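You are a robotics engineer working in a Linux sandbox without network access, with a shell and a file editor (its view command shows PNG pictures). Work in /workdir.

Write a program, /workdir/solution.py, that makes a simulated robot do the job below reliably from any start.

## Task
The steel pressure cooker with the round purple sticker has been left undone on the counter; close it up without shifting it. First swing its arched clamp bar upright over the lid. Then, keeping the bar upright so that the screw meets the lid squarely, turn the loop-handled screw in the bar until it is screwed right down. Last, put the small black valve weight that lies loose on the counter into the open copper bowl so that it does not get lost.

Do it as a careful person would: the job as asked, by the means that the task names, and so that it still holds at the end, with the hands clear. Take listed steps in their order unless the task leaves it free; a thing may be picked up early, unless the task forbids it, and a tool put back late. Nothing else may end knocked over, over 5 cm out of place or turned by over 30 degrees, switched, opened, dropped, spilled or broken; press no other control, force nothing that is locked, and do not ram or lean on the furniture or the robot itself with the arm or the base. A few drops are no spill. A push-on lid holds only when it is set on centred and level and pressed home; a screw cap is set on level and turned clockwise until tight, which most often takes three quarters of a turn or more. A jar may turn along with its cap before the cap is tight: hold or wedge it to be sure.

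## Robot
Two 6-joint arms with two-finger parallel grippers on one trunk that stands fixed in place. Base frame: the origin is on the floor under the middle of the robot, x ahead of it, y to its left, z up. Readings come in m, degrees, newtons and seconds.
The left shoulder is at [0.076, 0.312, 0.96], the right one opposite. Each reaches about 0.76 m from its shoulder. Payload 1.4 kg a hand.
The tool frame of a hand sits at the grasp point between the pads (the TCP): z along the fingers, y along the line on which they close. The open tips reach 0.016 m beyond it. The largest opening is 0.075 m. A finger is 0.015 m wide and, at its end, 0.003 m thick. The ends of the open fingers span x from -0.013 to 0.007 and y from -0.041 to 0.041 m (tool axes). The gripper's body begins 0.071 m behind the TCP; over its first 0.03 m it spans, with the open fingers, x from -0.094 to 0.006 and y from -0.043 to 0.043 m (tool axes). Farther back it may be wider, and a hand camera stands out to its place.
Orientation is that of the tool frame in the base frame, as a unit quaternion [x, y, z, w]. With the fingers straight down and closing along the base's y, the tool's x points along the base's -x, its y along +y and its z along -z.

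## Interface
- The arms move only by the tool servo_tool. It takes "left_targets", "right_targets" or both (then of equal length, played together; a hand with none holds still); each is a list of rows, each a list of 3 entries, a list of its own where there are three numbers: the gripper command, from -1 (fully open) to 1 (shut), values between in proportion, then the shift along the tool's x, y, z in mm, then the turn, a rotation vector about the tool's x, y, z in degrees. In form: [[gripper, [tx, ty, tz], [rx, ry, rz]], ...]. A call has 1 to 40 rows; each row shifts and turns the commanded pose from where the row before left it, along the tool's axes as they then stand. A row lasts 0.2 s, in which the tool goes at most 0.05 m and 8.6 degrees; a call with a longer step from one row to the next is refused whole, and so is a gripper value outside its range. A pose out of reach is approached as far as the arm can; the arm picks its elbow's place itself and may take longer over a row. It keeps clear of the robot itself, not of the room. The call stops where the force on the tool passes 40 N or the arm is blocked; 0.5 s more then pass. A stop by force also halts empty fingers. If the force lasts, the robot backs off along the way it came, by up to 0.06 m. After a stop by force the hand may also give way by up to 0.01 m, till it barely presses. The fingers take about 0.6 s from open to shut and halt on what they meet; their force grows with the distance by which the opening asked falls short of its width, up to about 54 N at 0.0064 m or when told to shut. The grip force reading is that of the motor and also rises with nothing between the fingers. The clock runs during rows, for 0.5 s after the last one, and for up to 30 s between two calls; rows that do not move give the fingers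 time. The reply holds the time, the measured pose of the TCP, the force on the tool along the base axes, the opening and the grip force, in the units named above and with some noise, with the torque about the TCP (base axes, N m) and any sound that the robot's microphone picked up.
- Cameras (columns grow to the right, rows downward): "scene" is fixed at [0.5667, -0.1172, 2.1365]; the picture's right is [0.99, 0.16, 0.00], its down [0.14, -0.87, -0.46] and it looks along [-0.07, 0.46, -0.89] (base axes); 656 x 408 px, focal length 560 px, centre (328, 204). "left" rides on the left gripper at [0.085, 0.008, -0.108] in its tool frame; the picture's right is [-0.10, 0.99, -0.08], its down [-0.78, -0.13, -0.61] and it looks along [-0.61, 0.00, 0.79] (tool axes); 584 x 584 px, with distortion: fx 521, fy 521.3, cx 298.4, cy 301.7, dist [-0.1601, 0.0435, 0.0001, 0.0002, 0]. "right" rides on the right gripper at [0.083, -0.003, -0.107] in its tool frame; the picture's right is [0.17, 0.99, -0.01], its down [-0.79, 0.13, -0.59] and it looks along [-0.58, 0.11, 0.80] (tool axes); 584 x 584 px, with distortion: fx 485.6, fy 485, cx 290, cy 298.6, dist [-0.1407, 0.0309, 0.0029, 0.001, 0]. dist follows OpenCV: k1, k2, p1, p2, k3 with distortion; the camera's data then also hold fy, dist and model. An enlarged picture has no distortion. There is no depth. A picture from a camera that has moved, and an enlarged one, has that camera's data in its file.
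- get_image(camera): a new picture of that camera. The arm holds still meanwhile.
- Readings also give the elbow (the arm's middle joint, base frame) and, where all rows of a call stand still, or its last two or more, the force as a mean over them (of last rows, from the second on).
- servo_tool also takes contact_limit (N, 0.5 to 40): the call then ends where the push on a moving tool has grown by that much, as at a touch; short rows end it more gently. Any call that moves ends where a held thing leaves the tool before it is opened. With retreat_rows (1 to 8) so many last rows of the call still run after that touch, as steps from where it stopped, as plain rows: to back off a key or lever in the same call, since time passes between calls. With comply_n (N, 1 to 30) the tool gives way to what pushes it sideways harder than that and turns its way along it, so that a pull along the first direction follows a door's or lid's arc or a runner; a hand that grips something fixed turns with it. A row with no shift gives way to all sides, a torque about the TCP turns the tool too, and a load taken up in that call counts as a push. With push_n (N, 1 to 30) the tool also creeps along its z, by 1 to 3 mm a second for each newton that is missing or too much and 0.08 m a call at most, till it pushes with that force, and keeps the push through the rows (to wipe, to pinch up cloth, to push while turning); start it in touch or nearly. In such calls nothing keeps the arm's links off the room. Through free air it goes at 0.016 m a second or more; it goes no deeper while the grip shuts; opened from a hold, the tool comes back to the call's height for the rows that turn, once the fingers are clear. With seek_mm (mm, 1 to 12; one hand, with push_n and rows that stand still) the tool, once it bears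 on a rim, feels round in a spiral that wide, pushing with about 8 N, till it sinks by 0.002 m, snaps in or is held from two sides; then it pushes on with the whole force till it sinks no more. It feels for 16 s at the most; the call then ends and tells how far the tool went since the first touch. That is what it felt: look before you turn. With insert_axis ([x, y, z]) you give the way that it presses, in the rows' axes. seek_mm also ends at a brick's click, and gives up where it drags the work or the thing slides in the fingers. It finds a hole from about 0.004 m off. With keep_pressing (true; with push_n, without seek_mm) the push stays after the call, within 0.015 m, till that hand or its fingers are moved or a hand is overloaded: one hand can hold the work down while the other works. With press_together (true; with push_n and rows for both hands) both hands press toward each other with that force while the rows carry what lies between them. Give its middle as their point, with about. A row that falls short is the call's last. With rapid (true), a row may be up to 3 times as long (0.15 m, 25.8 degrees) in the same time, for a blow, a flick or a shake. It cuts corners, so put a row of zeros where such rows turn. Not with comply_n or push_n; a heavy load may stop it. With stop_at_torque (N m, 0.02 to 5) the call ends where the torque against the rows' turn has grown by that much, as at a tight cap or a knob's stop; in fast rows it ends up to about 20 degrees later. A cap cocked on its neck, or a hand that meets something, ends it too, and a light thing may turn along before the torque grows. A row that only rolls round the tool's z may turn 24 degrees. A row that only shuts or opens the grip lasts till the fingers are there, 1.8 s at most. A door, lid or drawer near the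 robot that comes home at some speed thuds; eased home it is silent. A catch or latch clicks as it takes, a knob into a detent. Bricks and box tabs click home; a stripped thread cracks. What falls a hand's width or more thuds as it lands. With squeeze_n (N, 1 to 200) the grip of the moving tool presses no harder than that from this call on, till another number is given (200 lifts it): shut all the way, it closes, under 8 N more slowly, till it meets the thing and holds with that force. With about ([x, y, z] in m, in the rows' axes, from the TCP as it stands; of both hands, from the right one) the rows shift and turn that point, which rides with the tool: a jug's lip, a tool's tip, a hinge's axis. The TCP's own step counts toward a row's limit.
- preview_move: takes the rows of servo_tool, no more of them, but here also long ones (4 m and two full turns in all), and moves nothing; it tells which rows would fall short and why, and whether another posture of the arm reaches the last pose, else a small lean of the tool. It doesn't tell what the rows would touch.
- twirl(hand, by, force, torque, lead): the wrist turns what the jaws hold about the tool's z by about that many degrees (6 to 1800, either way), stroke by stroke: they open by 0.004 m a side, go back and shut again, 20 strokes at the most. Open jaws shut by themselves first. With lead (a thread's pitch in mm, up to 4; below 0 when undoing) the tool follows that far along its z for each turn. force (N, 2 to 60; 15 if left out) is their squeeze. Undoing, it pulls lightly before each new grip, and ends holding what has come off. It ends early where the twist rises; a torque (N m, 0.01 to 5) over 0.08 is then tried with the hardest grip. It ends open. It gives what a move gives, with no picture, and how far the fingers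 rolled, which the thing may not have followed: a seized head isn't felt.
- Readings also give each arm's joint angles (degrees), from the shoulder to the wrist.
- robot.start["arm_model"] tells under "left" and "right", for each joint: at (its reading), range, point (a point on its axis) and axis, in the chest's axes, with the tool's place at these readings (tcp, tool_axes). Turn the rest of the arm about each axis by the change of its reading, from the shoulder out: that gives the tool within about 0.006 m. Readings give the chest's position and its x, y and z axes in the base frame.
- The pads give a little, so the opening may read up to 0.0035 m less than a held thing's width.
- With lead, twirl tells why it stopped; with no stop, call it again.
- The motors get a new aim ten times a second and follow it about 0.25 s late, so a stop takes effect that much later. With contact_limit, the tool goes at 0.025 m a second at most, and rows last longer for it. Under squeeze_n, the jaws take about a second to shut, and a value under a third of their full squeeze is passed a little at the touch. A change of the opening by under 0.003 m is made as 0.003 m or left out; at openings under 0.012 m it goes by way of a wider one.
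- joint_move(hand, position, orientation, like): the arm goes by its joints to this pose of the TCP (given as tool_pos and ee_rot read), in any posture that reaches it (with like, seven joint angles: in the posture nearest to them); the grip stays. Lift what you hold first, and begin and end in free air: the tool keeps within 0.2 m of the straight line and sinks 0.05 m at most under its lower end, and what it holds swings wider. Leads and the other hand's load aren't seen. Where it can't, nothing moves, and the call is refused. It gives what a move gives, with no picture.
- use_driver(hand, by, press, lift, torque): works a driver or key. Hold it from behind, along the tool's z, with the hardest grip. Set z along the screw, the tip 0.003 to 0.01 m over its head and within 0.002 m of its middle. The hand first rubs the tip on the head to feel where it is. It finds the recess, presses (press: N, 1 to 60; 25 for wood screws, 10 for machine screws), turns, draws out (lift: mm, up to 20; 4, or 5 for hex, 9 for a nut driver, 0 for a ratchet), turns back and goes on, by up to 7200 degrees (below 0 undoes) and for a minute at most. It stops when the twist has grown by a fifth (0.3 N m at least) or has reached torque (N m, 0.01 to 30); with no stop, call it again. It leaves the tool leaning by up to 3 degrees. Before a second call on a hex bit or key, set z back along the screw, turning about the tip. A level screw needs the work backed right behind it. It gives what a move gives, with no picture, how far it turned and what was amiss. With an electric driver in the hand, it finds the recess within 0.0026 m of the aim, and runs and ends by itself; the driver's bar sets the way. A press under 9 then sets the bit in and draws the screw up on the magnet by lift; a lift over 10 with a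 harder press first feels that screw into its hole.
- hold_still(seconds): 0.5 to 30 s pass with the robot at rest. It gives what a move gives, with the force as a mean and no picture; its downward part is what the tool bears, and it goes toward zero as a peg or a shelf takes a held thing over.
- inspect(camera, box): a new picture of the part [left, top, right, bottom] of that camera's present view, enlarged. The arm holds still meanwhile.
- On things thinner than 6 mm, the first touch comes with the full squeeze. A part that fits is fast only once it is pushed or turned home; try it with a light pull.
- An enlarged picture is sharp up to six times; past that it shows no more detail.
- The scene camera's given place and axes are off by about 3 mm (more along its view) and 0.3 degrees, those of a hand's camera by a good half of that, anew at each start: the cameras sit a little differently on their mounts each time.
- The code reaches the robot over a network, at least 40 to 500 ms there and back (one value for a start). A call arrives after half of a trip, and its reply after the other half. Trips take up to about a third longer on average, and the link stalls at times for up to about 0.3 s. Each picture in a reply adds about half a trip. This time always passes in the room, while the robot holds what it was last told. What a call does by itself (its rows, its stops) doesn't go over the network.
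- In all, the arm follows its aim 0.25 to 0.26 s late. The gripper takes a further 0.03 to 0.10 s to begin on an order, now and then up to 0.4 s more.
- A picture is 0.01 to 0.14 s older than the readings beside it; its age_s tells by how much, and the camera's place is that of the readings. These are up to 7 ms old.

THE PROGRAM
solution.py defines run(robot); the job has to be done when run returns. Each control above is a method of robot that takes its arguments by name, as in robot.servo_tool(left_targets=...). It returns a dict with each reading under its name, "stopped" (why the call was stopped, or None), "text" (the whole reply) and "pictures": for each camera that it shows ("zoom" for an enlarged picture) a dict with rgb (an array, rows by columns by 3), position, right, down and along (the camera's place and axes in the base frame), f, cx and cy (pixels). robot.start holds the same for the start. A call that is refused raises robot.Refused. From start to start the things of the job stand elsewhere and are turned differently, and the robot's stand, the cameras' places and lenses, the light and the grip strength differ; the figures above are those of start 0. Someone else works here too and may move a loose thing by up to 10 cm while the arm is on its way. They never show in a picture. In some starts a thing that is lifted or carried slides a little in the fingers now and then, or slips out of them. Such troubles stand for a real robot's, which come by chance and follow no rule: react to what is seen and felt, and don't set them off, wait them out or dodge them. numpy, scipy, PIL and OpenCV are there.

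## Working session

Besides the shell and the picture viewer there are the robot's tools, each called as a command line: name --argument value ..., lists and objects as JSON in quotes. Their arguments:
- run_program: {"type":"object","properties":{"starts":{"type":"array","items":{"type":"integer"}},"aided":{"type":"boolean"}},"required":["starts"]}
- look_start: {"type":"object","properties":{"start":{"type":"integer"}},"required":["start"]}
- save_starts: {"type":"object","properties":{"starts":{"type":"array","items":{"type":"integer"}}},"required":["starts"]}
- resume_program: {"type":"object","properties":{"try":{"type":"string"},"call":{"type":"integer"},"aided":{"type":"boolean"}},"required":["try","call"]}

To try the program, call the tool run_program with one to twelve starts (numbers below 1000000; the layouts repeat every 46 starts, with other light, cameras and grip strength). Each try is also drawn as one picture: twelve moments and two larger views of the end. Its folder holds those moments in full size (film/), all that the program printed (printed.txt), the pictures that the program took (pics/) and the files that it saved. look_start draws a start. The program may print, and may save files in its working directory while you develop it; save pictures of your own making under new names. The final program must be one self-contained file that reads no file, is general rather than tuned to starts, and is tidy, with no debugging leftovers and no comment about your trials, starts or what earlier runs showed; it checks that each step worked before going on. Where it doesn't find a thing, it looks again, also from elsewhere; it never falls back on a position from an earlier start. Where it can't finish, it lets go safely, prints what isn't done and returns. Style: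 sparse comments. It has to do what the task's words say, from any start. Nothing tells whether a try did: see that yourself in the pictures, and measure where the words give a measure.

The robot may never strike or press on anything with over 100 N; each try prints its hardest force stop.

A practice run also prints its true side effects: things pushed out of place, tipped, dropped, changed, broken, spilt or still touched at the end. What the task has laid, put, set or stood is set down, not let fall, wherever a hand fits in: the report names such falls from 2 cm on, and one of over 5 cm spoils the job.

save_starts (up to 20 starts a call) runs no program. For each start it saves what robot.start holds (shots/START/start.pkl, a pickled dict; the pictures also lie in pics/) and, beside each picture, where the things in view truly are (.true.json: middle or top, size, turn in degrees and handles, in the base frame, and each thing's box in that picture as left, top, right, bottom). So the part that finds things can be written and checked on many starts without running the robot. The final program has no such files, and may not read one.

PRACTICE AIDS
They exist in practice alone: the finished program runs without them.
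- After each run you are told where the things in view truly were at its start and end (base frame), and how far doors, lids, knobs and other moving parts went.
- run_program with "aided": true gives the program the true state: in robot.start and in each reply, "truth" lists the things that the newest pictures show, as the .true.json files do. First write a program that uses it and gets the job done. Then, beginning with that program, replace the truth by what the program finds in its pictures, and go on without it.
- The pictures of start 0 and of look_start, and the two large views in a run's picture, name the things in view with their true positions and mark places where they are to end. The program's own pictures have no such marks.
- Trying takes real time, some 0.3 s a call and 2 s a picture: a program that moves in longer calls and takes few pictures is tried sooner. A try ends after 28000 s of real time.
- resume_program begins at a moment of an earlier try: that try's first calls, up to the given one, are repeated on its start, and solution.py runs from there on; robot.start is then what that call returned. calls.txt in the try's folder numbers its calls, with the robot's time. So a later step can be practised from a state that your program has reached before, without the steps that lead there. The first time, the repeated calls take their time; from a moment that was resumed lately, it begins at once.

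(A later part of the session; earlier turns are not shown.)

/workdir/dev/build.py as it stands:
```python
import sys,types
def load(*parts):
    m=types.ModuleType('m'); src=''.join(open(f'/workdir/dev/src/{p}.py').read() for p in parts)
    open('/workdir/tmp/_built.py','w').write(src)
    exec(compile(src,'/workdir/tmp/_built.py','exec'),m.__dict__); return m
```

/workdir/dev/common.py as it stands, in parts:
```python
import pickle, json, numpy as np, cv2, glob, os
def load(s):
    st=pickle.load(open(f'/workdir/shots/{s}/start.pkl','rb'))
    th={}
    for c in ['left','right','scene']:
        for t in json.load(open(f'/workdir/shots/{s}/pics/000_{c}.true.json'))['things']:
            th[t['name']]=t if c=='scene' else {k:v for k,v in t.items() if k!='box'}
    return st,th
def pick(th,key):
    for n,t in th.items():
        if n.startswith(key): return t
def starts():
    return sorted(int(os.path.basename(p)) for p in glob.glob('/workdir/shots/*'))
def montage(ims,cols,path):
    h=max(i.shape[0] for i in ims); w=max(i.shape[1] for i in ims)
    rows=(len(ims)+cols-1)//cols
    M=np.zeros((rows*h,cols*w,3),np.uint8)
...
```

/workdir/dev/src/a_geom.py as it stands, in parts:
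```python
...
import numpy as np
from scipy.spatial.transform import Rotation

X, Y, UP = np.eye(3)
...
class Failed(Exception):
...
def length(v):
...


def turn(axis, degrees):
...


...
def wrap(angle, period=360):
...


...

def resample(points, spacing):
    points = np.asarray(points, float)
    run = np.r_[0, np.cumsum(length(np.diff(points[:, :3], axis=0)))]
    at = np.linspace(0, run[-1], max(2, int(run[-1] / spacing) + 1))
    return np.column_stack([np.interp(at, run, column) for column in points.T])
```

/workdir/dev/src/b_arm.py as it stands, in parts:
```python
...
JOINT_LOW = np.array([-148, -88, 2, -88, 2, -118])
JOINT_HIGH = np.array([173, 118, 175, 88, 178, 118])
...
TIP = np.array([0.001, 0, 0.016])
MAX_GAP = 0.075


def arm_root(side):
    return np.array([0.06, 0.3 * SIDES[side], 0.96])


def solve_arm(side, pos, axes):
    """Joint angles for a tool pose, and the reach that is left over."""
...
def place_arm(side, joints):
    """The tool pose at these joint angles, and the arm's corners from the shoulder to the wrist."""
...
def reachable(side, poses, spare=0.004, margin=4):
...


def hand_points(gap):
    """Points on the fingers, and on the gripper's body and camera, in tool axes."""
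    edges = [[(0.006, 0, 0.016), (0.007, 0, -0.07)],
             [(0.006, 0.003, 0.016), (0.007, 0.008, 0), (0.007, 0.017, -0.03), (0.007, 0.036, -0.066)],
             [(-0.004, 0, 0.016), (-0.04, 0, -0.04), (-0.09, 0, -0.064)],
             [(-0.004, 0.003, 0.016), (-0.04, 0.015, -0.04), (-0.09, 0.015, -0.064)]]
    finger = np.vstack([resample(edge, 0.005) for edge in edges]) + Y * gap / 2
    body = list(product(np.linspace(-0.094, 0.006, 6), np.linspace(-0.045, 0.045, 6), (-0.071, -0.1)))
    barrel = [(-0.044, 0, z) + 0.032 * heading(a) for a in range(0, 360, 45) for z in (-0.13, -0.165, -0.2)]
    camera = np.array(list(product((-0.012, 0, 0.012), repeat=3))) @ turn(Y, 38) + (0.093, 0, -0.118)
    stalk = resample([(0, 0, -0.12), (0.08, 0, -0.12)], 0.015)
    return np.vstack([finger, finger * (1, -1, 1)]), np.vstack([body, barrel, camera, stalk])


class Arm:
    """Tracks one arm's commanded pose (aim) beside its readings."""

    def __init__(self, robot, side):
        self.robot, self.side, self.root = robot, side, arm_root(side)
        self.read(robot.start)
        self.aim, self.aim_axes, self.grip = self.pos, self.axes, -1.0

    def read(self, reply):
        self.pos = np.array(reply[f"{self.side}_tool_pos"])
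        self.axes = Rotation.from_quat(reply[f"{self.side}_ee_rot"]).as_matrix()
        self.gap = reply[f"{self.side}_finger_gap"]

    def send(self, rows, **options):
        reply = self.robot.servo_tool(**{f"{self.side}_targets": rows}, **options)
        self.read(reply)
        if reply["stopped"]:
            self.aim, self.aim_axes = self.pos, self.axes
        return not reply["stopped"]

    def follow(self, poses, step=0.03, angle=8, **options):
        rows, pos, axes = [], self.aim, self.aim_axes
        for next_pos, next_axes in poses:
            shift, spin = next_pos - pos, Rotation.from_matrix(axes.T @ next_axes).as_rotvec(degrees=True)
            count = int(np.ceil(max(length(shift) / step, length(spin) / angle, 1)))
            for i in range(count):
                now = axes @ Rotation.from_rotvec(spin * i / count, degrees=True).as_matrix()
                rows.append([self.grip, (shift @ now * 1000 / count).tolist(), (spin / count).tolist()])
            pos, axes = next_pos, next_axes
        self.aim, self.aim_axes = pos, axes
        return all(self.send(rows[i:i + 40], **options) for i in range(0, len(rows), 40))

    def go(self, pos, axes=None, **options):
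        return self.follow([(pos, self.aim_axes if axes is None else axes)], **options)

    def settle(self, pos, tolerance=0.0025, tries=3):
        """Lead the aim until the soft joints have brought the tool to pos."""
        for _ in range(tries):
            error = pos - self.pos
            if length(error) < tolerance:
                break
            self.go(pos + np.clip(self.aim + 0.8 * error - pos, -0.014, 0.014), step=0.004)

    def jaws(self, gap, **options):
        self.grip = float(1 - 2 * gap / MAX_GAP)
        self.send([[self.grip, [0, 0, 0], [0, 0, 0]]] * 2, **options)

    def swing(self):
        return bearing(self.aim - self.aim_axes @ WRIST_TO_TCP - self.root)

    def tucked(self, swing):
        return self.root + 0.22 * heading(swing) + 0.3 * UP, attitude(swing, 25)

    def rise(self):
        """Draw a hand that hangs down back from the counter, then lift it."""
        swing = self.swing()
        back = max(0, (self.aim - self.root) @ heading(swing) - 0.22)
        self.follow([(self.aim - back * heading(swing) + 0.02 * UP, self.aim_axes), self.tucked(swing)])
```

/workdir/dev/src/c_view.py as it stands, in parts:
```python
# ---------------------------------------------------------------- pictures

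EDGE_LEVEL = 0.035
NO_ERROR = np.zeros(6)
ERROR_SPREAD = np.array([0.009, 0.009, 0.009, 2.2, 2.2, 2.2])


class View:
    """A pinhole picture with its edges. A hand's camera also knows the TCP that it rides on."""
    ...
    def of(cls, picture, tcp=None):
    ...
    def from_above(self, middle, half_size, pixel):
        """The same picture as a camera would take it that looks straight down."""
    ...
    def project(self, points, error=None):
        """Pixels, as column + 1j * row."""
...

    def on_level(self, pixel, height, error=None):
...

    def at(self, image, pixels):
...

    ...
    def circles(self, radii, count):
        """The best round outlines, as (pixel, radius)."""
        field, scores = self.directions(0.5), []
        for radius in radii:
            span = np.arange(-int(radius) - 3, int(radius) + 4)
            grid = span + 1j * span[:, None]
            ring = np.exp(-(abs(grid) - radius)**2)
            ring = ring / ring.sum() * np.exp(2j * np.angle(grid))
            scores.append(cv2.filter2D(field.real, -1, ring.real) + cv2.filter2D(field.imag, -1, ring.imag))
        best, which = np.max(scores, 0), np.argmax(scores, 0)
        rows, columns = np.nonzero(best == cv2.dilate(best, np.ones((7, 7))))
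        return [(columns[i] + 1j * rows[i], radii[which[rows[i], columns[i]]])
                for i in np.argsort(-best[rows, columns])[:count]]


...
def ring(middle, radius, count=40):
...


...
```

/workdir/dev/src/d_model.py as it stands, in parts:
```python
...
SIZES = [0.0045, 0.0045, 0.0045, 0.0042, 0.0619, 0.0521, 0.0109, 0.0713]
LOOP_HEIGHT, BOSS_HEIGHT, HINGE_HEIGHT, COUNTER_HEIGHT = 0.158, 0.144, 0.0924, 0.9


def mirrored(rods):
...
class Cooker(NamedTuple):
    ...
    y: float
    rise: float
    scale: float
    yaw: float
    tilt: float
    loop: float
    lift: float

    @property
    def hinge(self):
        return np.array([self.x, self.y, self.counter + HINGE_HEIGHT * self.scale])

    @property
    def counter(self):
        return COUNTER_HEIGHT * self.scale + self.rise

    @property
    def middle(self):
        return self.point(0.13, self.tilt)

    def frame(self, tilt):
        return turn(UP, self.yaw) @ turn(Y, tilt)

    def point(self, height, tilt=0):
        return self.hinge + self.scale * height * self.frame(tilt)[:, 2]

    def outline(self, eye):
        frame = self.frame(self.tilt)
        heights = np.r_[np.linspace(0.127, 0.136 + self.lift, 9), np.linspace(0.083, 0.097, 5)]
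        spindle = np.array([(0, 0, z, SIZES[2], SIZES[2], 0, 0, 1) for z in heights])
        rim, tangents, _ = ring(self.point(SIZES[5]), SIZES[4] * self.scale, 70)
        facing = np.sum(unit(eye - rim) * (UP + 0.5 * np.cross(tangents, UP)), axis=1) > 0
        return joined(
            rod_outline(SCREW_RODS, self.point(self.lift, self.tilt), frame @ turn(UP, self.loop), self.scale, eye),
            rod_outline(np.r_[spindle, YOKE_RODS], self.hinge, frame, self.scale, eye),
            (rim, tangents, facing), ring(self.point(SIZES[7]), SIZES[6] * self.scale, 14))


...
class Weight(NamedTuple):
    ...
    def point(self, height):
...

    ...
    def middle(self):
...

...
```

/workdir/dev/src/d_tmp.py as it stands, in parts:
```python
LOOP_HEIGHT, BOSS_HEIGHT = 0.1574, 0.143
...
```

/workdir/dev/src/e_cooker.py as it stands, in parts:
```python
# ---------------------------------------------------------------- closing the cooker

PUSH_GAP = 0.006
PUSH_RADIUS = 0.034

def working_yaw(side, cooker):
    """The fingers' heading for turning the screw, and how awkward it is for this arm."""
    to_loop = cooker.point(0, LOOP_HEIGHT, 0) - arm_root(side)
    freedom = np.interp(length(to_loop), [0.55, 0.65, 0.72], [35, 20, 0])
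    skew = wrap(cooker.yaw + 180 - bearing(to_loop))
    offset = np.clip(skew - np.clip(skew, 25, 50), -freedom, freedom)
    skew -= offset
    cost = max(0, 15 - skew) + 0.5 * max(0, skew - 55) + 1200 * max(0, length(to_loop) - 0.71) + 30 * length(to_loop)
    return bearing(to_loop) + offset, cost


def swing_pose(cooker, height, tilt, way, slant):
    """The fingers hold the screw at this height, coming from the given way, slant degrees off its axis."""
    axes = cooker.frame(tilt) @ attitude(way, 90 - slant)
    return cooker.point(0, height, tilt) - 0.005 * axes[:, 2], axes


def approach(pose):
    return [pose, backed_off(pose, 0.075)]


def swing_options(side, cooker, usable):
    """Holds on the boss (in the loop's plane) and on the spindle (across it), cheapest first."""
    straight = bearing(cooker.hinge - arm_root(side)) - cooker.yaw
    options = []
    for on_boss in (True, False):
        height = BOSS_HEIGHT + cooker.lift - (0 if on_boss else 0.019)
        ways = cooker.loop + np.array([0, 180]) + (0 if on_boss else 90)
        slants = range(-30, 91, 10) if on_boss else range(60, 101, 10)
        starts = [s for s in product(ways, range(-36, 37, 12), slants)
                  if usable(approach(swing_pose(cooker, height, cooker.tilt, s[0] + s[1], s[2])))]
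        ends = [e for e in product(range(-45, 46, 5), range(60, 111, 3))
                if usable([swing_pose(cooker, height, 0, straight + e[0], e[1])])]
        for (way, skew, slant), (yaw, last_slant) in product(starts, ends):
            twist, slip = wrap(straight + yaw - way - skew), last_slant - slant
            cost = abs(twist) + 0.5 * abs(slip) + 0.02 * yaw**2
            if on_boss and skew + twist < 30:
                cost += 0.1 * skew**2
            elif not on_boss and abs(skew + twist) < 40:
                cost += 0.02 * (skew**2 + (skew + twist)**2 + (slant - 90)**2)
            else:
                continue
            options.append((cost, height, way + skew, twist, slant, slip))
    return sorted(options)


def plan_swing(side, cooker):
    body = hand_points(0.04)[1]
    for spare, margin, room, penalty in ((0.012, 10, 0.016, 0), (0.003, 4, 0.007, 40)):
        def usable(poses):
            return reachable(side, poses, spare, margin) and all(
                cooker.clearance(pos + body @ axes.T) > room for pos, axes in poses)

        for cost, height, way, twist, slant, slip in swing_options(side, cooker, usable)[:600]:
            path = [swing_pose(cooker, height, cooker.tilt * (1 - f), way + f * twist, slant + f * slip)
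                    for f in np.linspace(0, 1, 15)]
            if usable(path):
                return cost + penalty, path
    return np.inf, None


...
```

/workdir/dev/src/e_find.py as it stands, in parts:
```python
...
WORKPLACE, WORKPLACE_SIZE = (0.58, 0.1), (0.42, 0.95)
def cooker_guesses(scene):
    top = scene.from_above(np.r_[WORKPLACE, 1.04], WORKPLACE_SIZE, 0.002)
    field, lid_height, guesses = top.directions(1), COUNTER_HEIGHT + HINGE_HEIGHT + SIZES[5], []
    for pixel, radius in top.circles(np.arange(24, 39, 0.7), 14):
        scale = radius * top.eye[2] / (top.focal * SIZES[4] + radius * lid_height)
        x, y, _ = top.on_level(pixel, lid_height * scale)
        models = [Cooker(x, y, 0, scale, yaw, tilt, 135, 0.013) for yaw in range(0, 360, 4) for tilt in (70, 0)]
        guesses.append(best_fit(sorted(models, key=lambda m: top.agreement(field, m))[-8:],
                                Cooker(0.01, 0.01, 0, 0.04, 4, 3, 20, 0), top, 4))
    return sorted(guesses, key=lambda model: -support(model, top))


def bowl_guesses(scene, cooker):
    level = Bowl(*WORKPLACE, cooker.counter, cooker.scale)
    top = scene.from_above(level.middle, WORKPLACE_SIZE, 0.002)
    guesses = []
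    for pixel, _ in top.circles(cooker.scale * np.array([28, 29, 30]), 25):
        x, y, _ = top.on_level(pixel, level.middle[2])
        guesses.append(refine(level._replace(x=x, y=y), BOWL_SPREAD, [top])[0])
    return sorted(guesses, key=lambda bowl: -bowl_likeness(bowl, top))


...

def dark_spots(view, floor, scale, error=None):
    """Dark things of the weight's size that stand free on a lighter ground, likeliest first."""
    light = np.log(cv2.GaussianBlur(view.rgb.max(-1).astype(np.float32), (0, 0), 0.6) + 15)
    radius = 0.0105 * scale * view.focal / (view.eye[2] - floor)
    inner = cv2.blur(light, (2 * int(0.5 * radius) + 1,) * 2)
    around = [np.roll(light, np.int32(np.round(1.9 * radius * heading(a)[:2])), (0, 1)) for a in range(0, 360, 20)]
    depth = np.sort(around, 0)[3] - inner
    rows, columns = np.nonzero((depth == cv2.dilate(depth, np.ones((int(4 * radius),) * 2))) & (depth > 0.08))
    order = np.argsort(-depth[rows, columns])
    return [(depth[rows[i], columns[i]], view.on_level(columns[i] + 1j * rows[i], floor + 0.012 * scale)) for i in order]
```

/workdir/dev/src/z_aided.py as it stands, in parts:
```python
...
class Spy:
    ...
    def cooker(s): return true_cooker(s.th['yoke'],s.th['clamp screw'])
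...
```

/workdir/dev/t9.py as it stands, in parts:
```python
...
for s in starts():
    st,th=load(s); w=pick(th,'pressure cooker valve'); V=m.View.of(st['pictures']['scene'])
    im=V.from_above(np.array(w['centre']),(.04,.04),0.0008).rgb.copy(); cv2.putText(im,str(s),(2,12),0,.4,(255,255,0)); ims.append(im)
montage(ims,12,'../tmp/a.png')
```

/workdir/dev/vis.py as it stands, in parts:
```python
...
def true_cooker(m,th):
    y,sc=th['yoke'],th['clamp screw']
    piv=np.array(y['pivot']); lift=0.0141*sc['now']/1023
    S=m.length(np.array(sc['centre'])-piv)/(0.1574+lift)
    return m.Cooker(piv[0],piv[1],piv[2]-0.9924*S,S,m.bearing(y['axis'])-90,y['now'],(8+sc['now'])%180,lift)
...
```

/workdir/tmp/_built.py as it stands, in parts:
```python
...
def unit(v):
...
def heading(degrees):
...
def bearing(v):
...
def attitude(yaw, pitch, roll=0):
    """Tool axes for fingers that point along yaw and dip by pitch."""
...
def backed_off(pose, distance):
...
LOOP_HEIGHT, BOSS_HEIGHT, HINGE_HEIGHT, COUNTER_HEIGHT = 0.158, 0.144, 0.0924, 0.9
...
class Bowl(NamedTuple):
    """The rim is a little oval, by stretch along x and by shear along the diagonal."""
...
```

View /workdir/tmp/a.png

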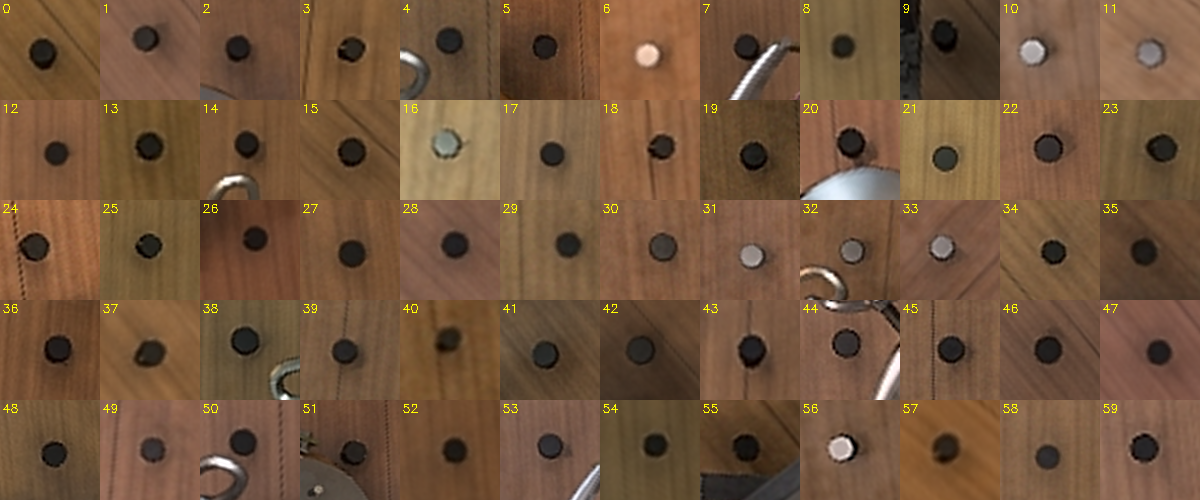

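```bash
cd /workdir/dev; python3 - <<'E'
s=open('src/a_geom.py').read()
s=s.replace('''def resample(''','''def raised(pose, height):
    return pose[0] + height * UP, pose[1]


def between(start, end, step, angle):
    """Poses on the straight way from start to end."""
    shift, spin = end[0] - start[0], Rotation.from_matrix(start[1].T @ end[1]).as_rotvec(degrees=True)
    count = int(np.ceil(max(length(shift) / step, length(spin) / angle, 1)))
    return [(start[0] + part * shift, start[1] @ turn(spin, part)) for part in np.arange(1, count + 1) / count]


def resample(''')
open('src/a_geom.py','w').write(s)
s=open('src/b_arm.py').read()
s=s.replace("MAX_GAP = 0.075\n","MAX_GAP = 0.075\nFOLDED = [-45, 110, 50, 90, 0]\nNO_ERROR = np.zeros(6)\nERROR_SPREAD = np.array([0.009, 0.009, 0.009, 2.2, 2.2, 2.2])\n")
s=s.replace('''def hand_points(''','''def nearest_pose(side, pos, axes):
    for _ in range(4):
        (reached, axes), _ = place_arm(side, np.clip(solve_arm(side, pos, axes)[0], JOINT_LOW, JOINT_HIGH))
    return reached, axes


def joint_route(side, postures):
    return [place_arm(side, joints)[0] for start, end in zip(postures, postures[1:])
            for joints in np.linspace(start, end, int(np.abs(end - start).max() / 4) + 2)[1:]]


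def arm_points(side, pose):
    return resample(place_arm(side, solve_arm(side, *pose)[0])[1], 0.03)


def hand_points(''')
s=s[:s.index('class Arm:')]+'''class Arm:
    """One arm. Its readings are off by error (a shift and a turn), and its soft joints trail their aim by lead."""

    def __init__(self, robot, side):
        self.robot, self.side = robot, side
        self.read(robot.start)
        self.aim, self.grip = self.reading, -1.0
        self.error, self.lead = NO_ERROR, np.zeros(3)

    def read(self, reply):
        self.reading = (np.array(reply[f"{self.side}_tool_pos"]),
                        Rotation.from_quat(reply[f"{self.side}_ee_rot"]).as_matrix())
        self.gap = reply[f"{self.side}_finger_gap"]

    def truly(self, pose):
        return pose[0] + self.error[:3], turn(self.error[3:], 1) @ pose[1]

    def as_read(self, pose):
        return pose[0] - self.error[:3], turn(self.error[3:], -1) @ pose[1]

    @property
    def pose(self):
        return self.truly(self.reading)

    def reaches(self, poses, spare=0.006, margin=4):
        return reachable(self.side, map(self.as_read, poses), spare, margin)

    def send(self, rows, **options):
        reply = self.robot.servo_tool(**{f"{self.side}_targets": rows}, **options)
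        self.read(reply)
        if reply["stopped"] or "out of reach" in reply["text"]:
            self.aim, self.lead = self.reading, np.zeros(3)
            raise Failed(f"the {self.side} arm was held up")

    def follow(self, poses, step=0.035, **options):
        aims = [self.aim]
        for pos, axes in map(self.as_read, poses):
            for pose in between(aims[-1], (pos + self.lead, axes), step, 7):
                aims += between(aims[-1], nearest_pose(self.side, *pose), 0.045, 8)
        rows = [[self.grip, ((end[0] - start[0]) @ start[1] * 1000).tolist(),
                 Rotation.from_matrix(start[1].T @ end[1]).as_rotvec(degrees=True).tolist()]
                for start, end in zip(aims, aims[1:])]
        self.aim = aims[-1]
        for first in range(0, len(rows), 40):
            self.send(rows[first:first + 40], **options)

    def track(self, poses, step=0.006):
        for pose in poses:
            self.follow([pose], step)
            self.lead = np.clip(0.2 * self.lead + 0.8 * (self.aim[0] - self.reading[0]), -0.014, 0.014)

    def settle(self, pose, step=0.008):
        for _ in range(4):
            self.track([pose], step)
            if length(self.pose[0] - pose[0]) < 0.002:
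                break

    def jaws(self, gap, squeeze=200):
        self.grip = float(1 - 2 * gap / MAX_GAP)
        self.send([[self.grip, [0, 0, 0], [0, 0, 0]]] * 2, squeeze_n=squeeze)


'''
open('src/b_arm.py','w').write(s)
s=open('src/c_view.py').read()
s=s.replace("NO_ERROR = np.zeros(6)\nERROR_SPREAD = np.array([0.009, 0.009, 0.009, 2.2, 2.2, 2.2])\n","")
open('src/c_view.py','w').write(s)

s=open('src/d_model.py').read()
s=s.replace('''    def outline(self, eye):
        frame = self.frame(self.tilt)''','''    @property
    def unscrewed(self):
        """Degrees still to turn: the lift tells the half turns, the loop's angle the rest."""
        roughly = 360 * self.lift / THREAD_PITCH
        return roughly + wrap(self.loop - SHUT_ANGLE - roughly, 180)

    def pot_clearance(self, points):
        local = (points - self.hinge) / self.scale
        radius, height = length(local[:, :2]), local[:, 2]
        return self.scale * np.maximum(radius - np.interp(height, [0, 0.04], [0.08, 0.064]),
                                       height - np.interp(radius, [0.04, 0.064], [0.085, 0.055])).min()

    def clearance(self, points):
        local = (points - self.hinge) @ self.frame(self.tilt) / self.scale
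        loop = (SCREW_RODS[::3, :3] + self.lift * UP) @ turn(UP, -self.loop)
        return min(self.pot_clearance(points), cdist(local, np.r_[YOKE_RODS[::2, :3], loop]).min() - 0.01)

    def outline(self, eye):
        frame = self.frame(self.tilt)''')
s=s.replace("0.0924, 0.9\n","0.0924, 0.9\nTHREAD_PITCH, SHUT_ANGLE = 0.00496, 8\n")
s=s.replace('''    def outline(self, eye):
        base,''','''    def headroom(self, points, margin):
        """How far these points may sink before they come within margin of the bowl or the counter."""
        radii = self.scale * np.array([0.039, 0.048, 0.055, 0.06, 0.061]) + margin * np.array([-1, -1, -1, 1, 1])
        heights = self.scale * np.interp(length((points - self.middle)[:, :2]), radii, [0.002, 0.016, 0.05, 0.05, 0])
        return (points[:, 2] - self.floor - heights - margin).min()

    def outline(self, eye):
        base,''')
open('src/d_model.py','w').write(s)
E
sed -i 's/^from scipy.spatial.transform/from scipy.spatial.distance import cdist\nfrom scipy.spatial.transform/' src/a_geom.py
python3 - <<'E'
s=open('/workdir/dev/src/e_find.py').read()
s=s[:s.index('def dark_spots')]+'''def tones_around(view, middle, radii):
    return np.log(np.array([view.at(view.rgb, view.project(ring(middle, r)[0])) for r in radii]) + 15.0)


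def weight_guesses(view, level, half_size, pixel=0.0015):
    """Round spots of the weight's size that stand out from a plain ground, likeliest first."""
    top, ranked = view.from_above(level.point(0.016), half_size, pixel), []
    for centre, _ in top.circles(level.scale / pixel * np.array([0.009, 0.01, 0.011]), 150):
        x, y, _ = top.on_level(centre, level.point(0.016)[2])
        spot = level._replace(x=x, y=y)
        tones = tones_around(top, spot.point(0.016), level.scale * np.array([0.003, 0.0065, 0.016, 0.022]))
        ground = np.median(tones[2:], (0, 1))
        apart = length(tones - ground)
        if view.at(view.clear, view.project(spot.middle)):
            ranked.append((np.percentile(apart[:2], 15) / (np.percentile(apart[2:], 55) + 0.12), spot))
    return sorted(ranked, reverse=True)


def darkness(weight, view):
    """How much darker than the ground the head's flank is; glare may make its top look bright."""
    light = tones_around(view, weight.point(0.016), weight.scale * np.r_[0.007:0.0115:0.0005, 0.018]).max(-1)
    return np.median(light[-1]) - np.percentile(light[:-1].min(0), 60)


'''
open('/workdir/dev/src/e_find.py','w').write(s)
E
cat > t10.py <<'E'
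import build,time,sys
from vis import *
from common import *
from multiprocessing import Pool
m=build.load('a_geom','b_arm','c_view','d_model','e_find')
def one(s):
    st,th=load(s); T={k:pick(th,k) for k in ('yoke','clamp screw','pressure cooker valve','copper')}; c=true_cooker(m,T)
    V=m.View.of(st['pictures']['scene'])
    W=m.weight_guesses(V,m.Weight(*m.WORKPLACE,c.counter,c.scale),m.WORKPLACE_SIZE)
    W=[w for w in W if min(m.length(w[1].middle-m.arm_root(k)) for k in m.SIDES)<0.79]
    rw=[i for i,g in enumerate(W) if m.length(g[1].middle[:2]-T['pressure cooker valve']['centre'][:2])<0.02]
    o=[w for i,w in enumerate(W) if i not in rw][0]
    im=V.from_above(o[1].middle,(.04,.04),0.0008).rgb.copy(); cv2.putText(im,'%d %.1f'%(s,o[0]),(2,12),0,.4,(255,255,0))
    return [s,(rw+[-1])[0],W[(rw+[0])[0]][0],o[0]],im
with Pool(2) as p: R,ims=zip(*p.map(one,starts()))
R=np.array(R);np.set_printoptions(precision=2); montage(ims,12,'../tmp/a.png')
print(R.min(0),R.mean(0),R.max(0),sep='\n'); print(R[(R[:,1]!=0)])
E
OMP_NUM_THREADS=1 OPENBLAS_NUM_THREADS=1 python3 t10.py
```

```text
[0.   0.   1.31 2.73]
[29.5   2.23  4.79  5.71]
[59.   22.    7.82 10.99]
[[ 1.    1.    3.86  4.5 ]
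 [ 2.    1.    5.03  6.47]
 [ 4.    2.    4.96  6.12]
 [ 5.    1.    3.51  3.57]
 [ 6.    1.    4.86  5.1 ]
 [ 9.    1.    2.76  2.82]
 [10.    5.    3.55  8.53]
 [11.   16.    1.72  9.15]
 [16.   22.    1.31  3.97]
 [17.    2.    6.02 10.  ]
 [22.    4.    3.58  7.97]
 [23.    1.    5.68  9.29]
 [24.    2.    4.53  8.07]
 [26.    2.    5.6   6.12]
 [28.    1.    6.92  7.32]
 [30.    3.    2.9   4.14]
 [31.    1.    3.3   7.37]
 [32.   17.    1.76  5.07]
 [33.    2.    2.61  4.46]
 [35.    3.    4.74  9.24]
 [36.    3.    4.67 10.99]
 [39.    1.    4.89  5.28]
 [41.   10.    2.16  9.56]
 [42.   10.    1.83  7.85]
 [43.    1.    5.58  5.85]
 [44.    4.    3.72  7.58]
 [45.    2.    4.64  5.  ]
 [46.    3.    5.38 10.58]
 [49.    3.    3.76  8.02]
 [53.    1.    4.73  4.89]
 [55.    2.    4.45  6.79]
 [57.    3.    5.22  9.14]
 [58.    1.    5.16  5.45]
 [59.    2.    6.11  8.02]]
```

View /workdir/tmp/a.png

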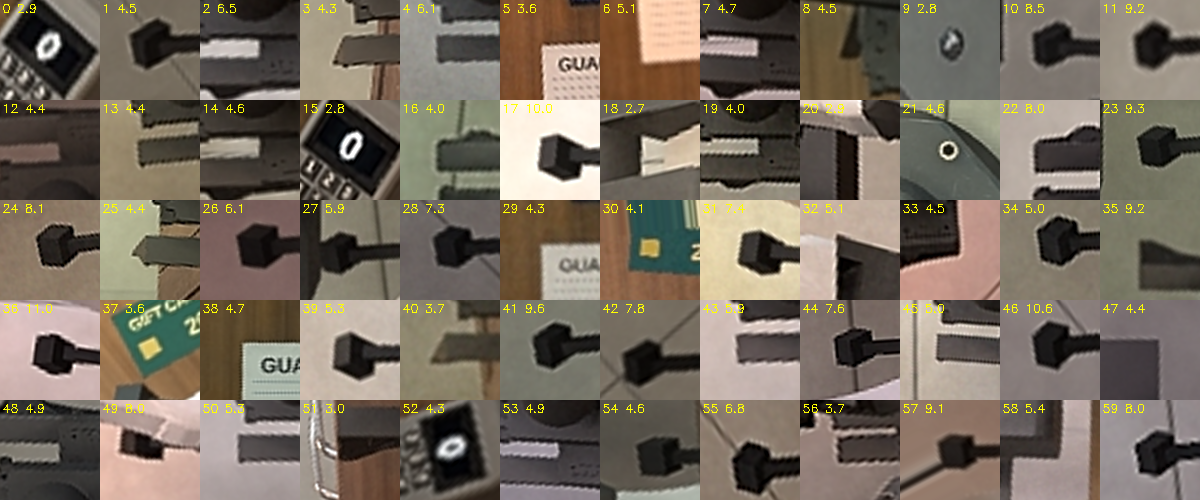

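```bash
cd /workdir/dev; python3 - <<'E'
s=open('src/e_find.py').read()
a=s.index('def weight_guesses'); b=s.index('def darkness')
s=s[:a]+'''def hue(tones):
    return tones - tones.mean(-1, keepdims=True)


def weight_guesses(scene, cooker):
    """Round spots of the weight's size with the counter's colour all around, likeliest first."""
    level = Weight(*WORKPLACE, cooker.counter, cooker.scale)
    wood = np.median(hue(tones_around(scene, cooker.point(-HINGE_HEIGHT), (0.13, 0.15, 0.17))), (0, 1))
    top, ranked = scene.from_above(level.point(0.016), WORKPLACE_SIZE, 0.0015), []
    for pixel, _, roundness in top.circles(cooker.scale * np.array([5.8, 6.5, 7.2]), 150):
        x, y, _ = top.on_level(pixel, level.point(0.016)[2])
        spot = level._replace(x=x, y=y)
        ground = hue(tones_around(top, spot.point(0.016), (0.018, 0.024, 0.03)))
        on_wood = np.exp(-(length(ground - wood) / 0.2)**2).mean()
        if scene.at(scene.clear, scene.project(spot.middle)):
            ranked.append((roundness * on_wood * (0.5 + np.clip(darkness(spot, top), 0, 0.5)), spot))
    return sorted(ranked, reverse=True)


'''+s[b:]
s=s.replace("for pixel, radius in top","for pixel, radius, _ in top").replace("for pixel, _ in top","for pixel, _, _ in top")
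open('src/e_find.py','w').write(s)
s=open('src/c_view.py').read()
s=s.replace("radii[which[rows[i], columns[i]]])","radii[which[rows[i], columns[i]]], best[rows[i], columns[i]])").replace("(pixel, radius).","(pixel, radius, roundness).")
open('src/c_view.py','w').write(s)
E
sed -i 's/W=m.weight_guesses.*/W=m.weight_guesses(V,c)/; s/%d %.1f/%d %.2f/' t10.py
OMP_NUM_THREADS=1 OPENBLAS_NUM_THREADS=1 python3 t10.py
```

```text
[0.   0.   0.48 0.22]
[29.5   0.    0.82  0.35]
[59.    0.    0.94  0.5 ]
[]
```

```bash
cd /workdir/dev; python3 - <<'E'
s=open('src/e_cooker.py').read()
s=s.replace("closing the cooker","planning")
s=s.replace("cooker.point(0, LOOP_HEIGHT, 0)","cooker.point(LOOP_HEIGHT)").replace("cooker.point(0, height, tilt)","cooker.point(height, tilt)")
s=s.replace("(0 if on_boss else 90)\n","(90 if on_boss else 0)\n").replace("PUSH_RADIUS = 0.034","PUSH_RADIUS = 0.029")
s=s.replace("backed_off(pose, 0.075)","backed_off(pose, STAND_OFF)").replace("PUSH_GAP = 0.006","STAND_OFF = 0.085\nPUSH_GAP = 0.006")
s=s[:s.index('def plan_swing')]+'''def plan_swing(arm, cooker):
    """The cost of the best hold, the opening that it needs, and the hand's pose for each tilt of the bar."""
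    for spare, margin, room, penalty in ((0.018, 10, 0.022, 0), (0.01, 7, 0.014, 20), (0.003, 4, 0.007, 50),
                                         (-0.015, 2, 0.007, 100)):
        def usable(poses):
            bodies = (pos + BODY @ axes.T for pos, axes in poses)
            return arm.reaches(poses, spare, margin) and all(
                min(cooker.pot_clearance(body), body[:, 2].min() - cooker.counter) > room for body in bodies)

        for cost, height, way, twist, slant, slip in swing_options(arm.side, cooker, usable)[:600]:
            def pose_at(tilt):
                done = 1 - tilt / cooker.tilt
                return swing_pose(cooker, height, tilt, way + done * twist, slant + done * slip)

            if usable([pose_at(tilt) for tilt in np.linspace(0, cooker.tilt, 12)]):
                return cost + penalty, 0.07 if height > BOSS_HEIGHT + cooker.lift - 0.01 else 0.028, pose_at
    return np.inf, None, None


def stroke_point(angle, radius):
    """The fingertip's place (ahead, left) on its clockwise way round the screw; 0 degrees is nearest the robot."""
    if angle < -20:
        return np.array([np.interp(angle, [-60, -20], [-0.015, -0.94 * radius]),
                         radius * (1.3 * np.radians(angle + 20) - 0.34)])
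    return radius * heading(180 - angle)[:2]


def push_pose(cooker, yaw, axes, point):
    return cooker.point(LOOP_HEIGHT + cooker.lift) + turn(UP, yaw)[:, :2] @ point - axes @ TIP, axes


def plan_push_axes(arm, cooker, yaw):
    points = [stroke_point(angle, PUSH_RADIUS * cooker.scale) for angle in (140, 90, 0, -70)]
    for spare, pitches in ((0.012, range(12, -9, -4)), (0.004, range(0, -25, -3)), (-0.006, range(-12, -25, -3)),
                           (-0.03, range(-15, -25, -3))):
        for pitch, roll in product(pitches, (-60, -90)):
            axes = attitude(yaw, pitch, roll) @ turn(Y, -15)
            poses = [push_pose(cooker, yaw, axes, point) for point in points]
            if arm.reaches(poses, spare) and all(
                    cooker._replace(tilt=0).clearance(pos - cooker.lift * UP + BODY @ axes.T) > 0.004 for pos, _ in poses):
                return axes
    raise Failed("the screw is out of reach")


HOLD = np.array([0, 0, 0.006])
PICK_GAP, RELEASE_GAP = 0.046, 0.032


def attitudes(side, target):
    straight = bearing(target - arm_root(side))
    return [(abs(yaw) + abs(roll) + abs(pitch - 60), attitude(straight + yaw, pitch, roll))
            for yaw, pitch, roll in product((0, -8, 8, -16, 16, -30, 30, -50, 50), range(0, 81, 4), range(-70, 71, 10))]


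def room_beside(cooker, side, pose, gap):
    return min(cooker.clearance(pose[0] + hand_points(gap)[::2] @ pose[1].T),
               cooker.clearance(arm_points(side, pose)) - 0.04)


def plan_release(arm, bowl, cooker):
    """The pose that holds the weight lowest in the bowl, with its cost."""
    points = np.r_[hand_points(RELEASE_GAP) - HOLD, BALL * 0.009]
    inward, options = heading(bearing(bowl.middle - arm_root(arm.side))), []
    for (awkward, axes), offset in product(attitudes(arm.side, bowl.middle), (0.012, 0, -0.012, -0.022, -0.03)):
        spot = bowl.middle + offset * bowl.scale * inward
        if arm.reaches([(spot - axes @ HOLD, axes)], -0.01):
            spot = spot - bowl.headroom(spot + points @ axes.T, 0.003) * UP
            cost = 1000 * (spot[2] - bowl.floor) + 0.03 * awkward + 150 * abs(offset) + 25 * axes[2, 1]**2
            options.append((cost, (spot - axes @ HOLD, axes)))
    for cost, pose in sorted(options, key=lambda option: option[0]):
        poses = [pose, raised(pose, 0.03)]
        if arm.reaches(poses, 0.003) and room_beside(cooker, arm.side, pose, RELEASE_GAP) > 0.02:
            return cost, pose
    return np.inf, None


def plan_pick(arm, weight, bowl, cooker, release):
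    """The pose that pinches the weight, as level and as like the pose of release as may be, with its cost."""
    fingers, options = finger_points(0.034) - HOLD, []
    for awkward, axes in attitudes(arm.side, weight.middle):
        spot = weight.middle - min(bowl.headroom(weight.middle + fingers @ axes.T, 0.001),
                                   bowl.headroom(weight.middle + (BODY - HOLD) @ axes.T, 0.008), 0) * UP
        high = spot[2] - weight.middle[2]
        cost = 0.05 * awkward + 60 * axes[2, 1]**2 + 2e5 * high**2 + 15 * length(axes[2] - release[1][2])
        if high < 0.009:
            options.append((cost, (spot - axes @ HOLD, axes)))
    for spare, room, penalty in ((0.015, 0.025, 0), (0.003, 0.012, 20)):
        for cost, pose in sorted(options, key=lambda option: option[0]):
            poses = [pose, hover(pose)]
            if arm.reaches(poses, spare) and all(room_beside(cooker, arm.side, p, PICK_GAP) > room for p in poses):
                return cost + penalty, pose
    return np.inf, None


def hover(pose, part=1.0):
    return raised(backed_off(pose, 0.04 * part), 0.035 * part)


'''
open('src/f_plan.py','w').write(s)
s=open('src/b_arm.py').read()
a=s.index('def hand_points('); b=s.index('class Arm')
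s=s[:a]+'''FINGER = np.vstack([resample(edge, 0.005) for edge in (
    [(0.006, 0, 0.016), (0.007, 0, -0.07)],
    [(0.006, 0.003, 0.016), (0.007, 0.008, 0), (0.007, 0.017, -0.03), (0.007, 0.036, -0.066)],
    [(-0.004, 0, 0.016), (-0.04, 0, -0.04), (-0.09, 0, -0.064)],
    [(-0.004, 0.003, 0.016), (-0.04, 0.015, -0.04), (-0.09, 0.015, -0.064)])])
PALM = np.array(list(product(np.linspace(-0.094, 0.006, 6), np.linspace(-0.045, 0.045, 6), (-0.071, -0.1))))
BARREL = [(-0.044, 0, z) + 0.032 * heading(a) for a in range(0, 360, 45) for z in (-0.13, -0.165, -0.2)]
CUBE = np.array(list(product((-1, 0, 1), repeat=3)))
CAMERA = np.r_[0.012 * CUBE @ turn(Y, 38) + (0.093, 0, -0.118), resample([(0, 0, -0.12), (0.08, 0, -0.12)], 0.015)]
BODY, BALL = np.vstack([PALM, BARREL, CAMERA]), unit(CUBE)


def finger_points(gap):
    finger = FINGER + Y * gap / 2
    return np.r_[finger, finger * (1, -1, 1)]


def hand_points(gap):
    return np.r_[finger_points(gap), BODY]


'''+s[b:]
open('src/b_arm.py','w').write(s)
E
mv src/e_cooker.py src/d_tmp.py src/z_aided.py ../tmp/
cat > t_plan.py <<'E'
import build,time,types
from vis import *
from common import *
from multiprocessing import Pool
m=build.load('a_geom','b_arm','c_view','d_model','e_find','f_plan')
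def pr(a): return 'p%d s%d'%(-np.degrees(np.arcsin(a[2,2])),np.degrees(np.arcsin(a[2,1])))
def one(s):
    st,th=load(s); T={k:pick(th,k) for k in ('yoke','clamp screw','pressure cooker valve','copper')}; c=true_cooker(m,T); t=time.time()
    arms=[m.Arm(types.SimpleNamespace(start=st),k) for k in m.SIDES]
    (cost,gap,f),A=min([(m.plan_swing(a,c),a) for a in arms],key=lambda p:p[0][0])
    txt='%d %s%s%.0f'%(s,A.side[0],'B' if gap>.05 else 'S',cost)
    A=min(arms,key=lambda a:m.working_yaw(a.side,c)[1]); yaw=m.working_yaw(A.side,c)[0]; u=c._replace(tilt=0)
    try: R=m.plan_push_axes(A,u,yaw); txt+=' |%s k%d %s'%(A.side[0],m.wrap(c.yaw+180-yaw),pr(R@m.turn(m.Y,15)))
    except m.Failed: txt+=' |NOPUSH'
    w=m.Weight(*T['pressure cooker valve']['centre'][:2],c.counter,c.scale); b=m.Bowl(*T['copper']['centre'][:2],c.counter,c.scale)
    for a in arms:
        k,rel=m.plan_release(a,b,u)
        if rel is None: continue
        k2,pk=m.plan_pick(a,w,b,u,rel)
        txt+=' |%s fall%.0f %s'%(a.side[0],((rel[0]+rel[1]@m.HOLD)[2]-c.counter-0.014)*1000,pr(rel[1]))+(' pick %s'%pr(pk[1]) if pk else ' NOPICK')
    return txt+' %.0fs'%(time.time()-t)
with Pool(2) as p: print('\n'.join(p.map(one,range(46))))
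E
OMP_NUM_THREADS=1 OPENBLAS_NUM_THREADS=1 python3 t_plan.py
```

```text
0 lS55 |l k27 p12 s-57 |l fall14 p35 s0 pick p40 s0 5s
1 lS42 |l k50 p12 s-57 |l fall6 p44 s0 pick p44 s0 4s
2 lS53 |l k50 p12 s-57 |l fall38 p24 s0 NOPICK 5s
3 lS31 |r k29 p12 s-57 |l fall32 p28 s0 pick p40 s0 4s
4 rB34 |r k-37 p12 s-57 |l fall30 p28 s0 pick p40 s0 4s
5 rB24 |l k25 p12 s-57 |l fall3 p60 s0 NOPICK |r fall18 p35 s0 NOPICK 4s
6 lB40 |r k25 p12 s-57 |l fall14 p35 s0 pick p40 s0 6s
7 rB33 |l k25 p12 s-57 |l fall49 p20 s0 pick p40 s0 4s
8 rB37 |r k17 p12 s-57 |l fall20 p31 s0 pick p40 s0 5s
9 lS66 |l k36 p12 s-57 |l fall3 p55 s0 pick p55 s0 4s
10 rB37 |l k-3 p7 s-59 |l fall27 p28 s0 pick p40 s0 3s
11 lS26 |l k50 p12 s-57 |l fall4 p52 s0 pick p52 s0 4s
12 lS37 |r k17 p12 s-57 |l fall38 p24 s0 pick p40 s0 3s
13 rB52 |l k1 p-14 s-56 |l fall38 p24 s0 pick p40 s0 3s
14 rB27 |l k16 p12 s-57 |l fall35 p28 s0 pick p40 s0 4s
15 lS27 |l k52 p4 s-59 |l fall20 p35 s0 pick p40 s0 4s
16 rB37 |r k10 p12 s-57 |l fall62 p12 s-29 pick p40 s0 4s
17 rB21 |l k17 p12 s-57 |l fall38 p24 s0 pick p40 s15 3s
18 lS48 |r k25 p12 s-57 |l fall27 p28 s0 pick p40 s0 3s
19 rB42 |r k-15 p7 s-59 |l fall38 p24 s0 NOPICK 4s
20 lS40 |l k45 p12 s-57 |l fall44 p24 s-9 pick p44 s0 4s
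21 rB30 |l k24 p12 s-57 |l fall38 p24 s0 pick p40 s0 4s
22 rB22 |r k-3 p12 s-57 |l fall20 p35 s0 pick p31 s-33 |r fall57 p15 s-19 pick p35 s-16 4s
23 rB46 |r k-11 p7 s-59 |l fall41 p24 s0 NOPICK 4s
24 lB53 |l k-8 p0 s-59 |l fall41 p24 s0 pick p40 s0 3s
25 rB27 |l k25 p12 s-57 |l fall13 p35 s0 pick p40 s0 3s
26 lS55 |l k45 p12 s-57 |l fall7 p44 s0 pick p44 s0 3s
27 rB35 |l k23 p7 s-59 |l fall19 p31 s0 pick p40 s0 3s
28 lS79 |l k27 p12 s-57 |l fall3 p47 s0 pick p47 s0 3s
29 lB40 |l k-11 p12 s-57 |l fall34 p28 s0 pick p40 s0 3s
30 lS24 |l k73 p7 s-59 |l fall24 p31 s0 pick p40 s0 3s
31 lB29 |r k35 p12 s-57 |l fall2 p47 s0 pick p47 s0 |r fall47 p20 s-18 pick p40 s0 6s
32 lB38 |r k-57 p12 s-57 |l fall49 p20 s0 pick p40 s0 4s
33 rS52 |r k-34 p12 s-57 |r fall17 p31 s0 pick p40 s0 5s
34 lB78 |l k25 p12 s-57 |l fall11 p44 s0 pick p44 s0 5s
35 lS45 |l k37 p12 s-57 |l fall3 p60 s0 pick p40 s0 6s
36 rB38 |r k-1 p12 s-57 |l fall27 p28 s0 pick p35 s-16 3s
37 lS88 |l k28 p-6 s-59 |l fall6 p44 s0 pick p44 s0 4s
38 rS47 |l k-17 p-3 s-59 |l fall38 p24 s0 pick p40 s0 |r fall62 p12 s29 pick p40 s0 5s
39 rB28 |r k-38 p12 s-57 |l fall38 p24 s0 pick p40 s0 3s
40 lS41 |l k62 p7 s-59 |l fall38 p24 s0 pick p40 s0 3s
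41 lS26 |l k50 p12 s-57 |l fall3 p60 s0 pick p60 s0 4s
42 lB48 |l k-7 p4 s-59 |l fall14 p35 s0 NOPICK 6s
43 lS24 |l k50 p12 s-57 |l fall39 p24 s0 pick p40 s0 5s
44 lB90 |l k-26 p-14 s-75 |l fall41 p24 s0 pick p40 s0 5s
45 rB31 |l k19 p4 s-59 |l fall62 p12 s29 pick p40 s0 4s
```

```bash
cd /workdir/dev; cat > t11.py <<'E'
import build,time,types
from vis import *
from common import *
from itertools import product
m=build.load('a_geom','b_arm','c_view','d_model','e_find','f_plan')
for s in range(46):
    st,th=load(s); T={k:pick(th,k) for k in ('yoke','clamp screw')}; c=true_cooker(m,T)._replace(tilt=0); txt=''; ok=False
    for a in [m.Arm(types.SimpleNamespace(start=st),k) for k in m.SIDES]:
        to=c.point(0.17)-m.arm_root(a.side); nat=m.wrap(c.yaw+180-m.bearing(to))
        def rng(spare,pitches):
            K=[k for k in range(-60,90,4) if any(a.reaches([m.push_pose(c,c.yaw+180-k,m.attitude(c.yaw+180-k,p,r)@m.turn(m.Y,-15),m.stroke_point(x,0.029*c.scale)) for x in (140,-70)],spare) for p,r in product(pitches,(-60,-90)))]
            return (K[0],K[-1]) if K else None
        A,B=rng(0.015,(12,6,0)),rng(0.004,(0,-6,-12,-18))
        ok|=bool(A and A[0]<=48 and A[1]>=32)
        if B: txt+=' %s D%.3f el%d nat%d %s %s'%(a.side[0],m.length(to),np.degrees(np.arcsin(m.unit(to)[2])),nat,A,B)
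    if not ok: print(s,txt)
E
python3 t11.py
```

```text
4  l D0.750 el18 nat-6 None (-32, 12) r D0.632 el22 nat-60 (-60, 0) (-60, 4)
10  l D0.718 el20 nat-5 (-32, 16) (-40, 32) r D0.727 el19 nat-58 (-60, -44) (-60, -24)
13  l D0.767 el20 nat1 None (-12, 4) r D0.738 el20 nat-49 (-60, -52) (-60, -24)
19  l D0.757 el18 nat32 None (8, 48) r D0.710 el19 nat-19 (-48, 8) (-56, 20)
23  r D0.716 el19 nat-14 (-40, 8) (-48, 24)
24  l D0.732 el21 nat-8 (-28, 0) (-40, 24)
29  l D0.707 el14 nat-16 (-48, 16) (-56, 24) r D0.721 el13 nat-67 (-60, -40) (-60, -32)
32  l D0.751 el9 nat-26 (-44, -20) (-52, -8) r D0.652 el11 nat-77 (-60, -20) (-60, -16)
33  r D0.505 el18 nat-69 (-60, 8) (-60, 0)
37  l D0.761 el20 nat28 None (8, 40)
38  l D0.738 el22 nat-17 None (-48, 8) r D0.627 el27 nat-74 (-60, -16) (-60, -8)
39  l D0.763 el12 nat-12 None (-32, 0) r D0.615 el15 nat-64 (-60, 4) (-60, 8)
42  l D0.716 el23 nat-9 (-36, 8) (-44, 28)
44  l D0.763 el22 nat-26 None (-44, -20)
```

```bash
cd /workdir/dev; cat > t12.py <<'E'
import build,time,types
from vis import *
from common import *
from itertools import product
m=build.load('a_geom','b_arm','c_view','d_model','e_find','f_plan')
ims=[]
for s in (2,5,19,23,42,22):
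    st,th=load(s); T={k:pick(th,k) for k in ('yoke','clamp screw','pressure cooker valve','copper')}; c=true_cooker(m,T)._replace(tilt=0,loop=8,lift=0)
    w=m.Weight(*T['pressure cooker valve']['centre'][:2],c.counter,c.scale)
    for a in [m.Arm(types.SimpleNamespace(start=st),k) for k in m.SIDES]:
        to=w.middle-m.arm_root(a.side); d=(c.hinge-w.middle)@m.turn(m.UP,m.bearing(to))
        ok=[ax for _,ax in m.attitudes(a.side,w.middle) if a.reaches([(w.middle-ax@m.HOLD,ax)],0.003)]
        if not ok: print(s,a.side,'D%.3f'%m.length(to)); continue
        free=[ax for ax in ok if (w.middle+(m.BODY-m.HOLD)@ax.T)[:,2].min()-c.counter>0.002]
        print(s,a.side,'D%.3f z%.3f'%(m.length(to),to[2]),'cooker',d[:2],'maxpitch %d'%max(-np.degrees(np.arcsin(x[2,2])) for x in ok),len(free),
          sorted([(round(np.degrees(np.arcsin(x[2,1]))),round(1000*m.room_beside(c,a.side,(w.middle-x@m.HOLD,x),0.046))) for x in free],key=lambda t:abs(t[0]))[:6])
    V=m.View.of(st['pictures']['scene']); top=V.from_above(np.array([0.55,0.1,c.counter]),(.5,.6),0.0028); im=top.rgb.copy(); p=top.project(w.middle); cv2.circle(im,(int(p.real),int(p.imag)),10,(0,255,0)); ims.append(im)
montage(ims,3,'../tmp/a.png')
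E
python3 t12.py
```

```text
2 left D0.703 z-0.089 cooker [-0.0246 -0.1363] maxpitch 44 158 [(-24, 8), (24, -21), (24, -14), (-24, 2), (24, -5), (-24, -3)]
2 right D0.822
5 left D0.714 z-0.127 cooker [-0.0316 -0.1123] maxpitch 44 130 [(-24, -13), (24, -40), (24, -34), (-24, -19), (24, -25), (-24, -23)]
5 right D0.680 z-0.127 cooker [-0.1078 -0.0445] maxpitch 52 358 [(0, -39), (0, -30), (0, -34), (0, -30), (0, -48), (0, -43)]
19 left D0.720 z-0.014 cooker [-0.0244 -0.177 ] maxpitch 31 42 [(-50, 43), (50, 1), (50, 9), (-50, 23), (50, 22), (-50, 3)]
19 right D0.804
23 left D0.734 z-0.022 cooker [ 0.0058 -0.1552] maxpitch 28 18 [(-52, 31), (52, 1), (52, 11), (-52, 25), (52, 21), (-52, 15)]
23 right D0.776 z-0.022 cooker [-0.1091 -0.1105] maxpitch 7 0 []
42 left D0.711 z0.012 cooker [-0.0672 -0.14  ] maxpitch 31 44 [(-50, -17), (50, -49), (50, -38), (-50, -37), (50, -23), (-50, -57)]
42 right D1.034
22 left D0.687 z0.018 cooker [ 0.0524 -0.1923] maxpitch 35 92 [(-41, 79), (41, 52), (-41, 84), (41, 66), (-41, 72), (41, 37)]
22 right D0.650 z0.018 cooker [-0.1228 -0.1571] maxpitch 44 238 [(-15, 28), (15, 25), (15, 24), (-15, 5), (-23, 10), (23, 17)]
```

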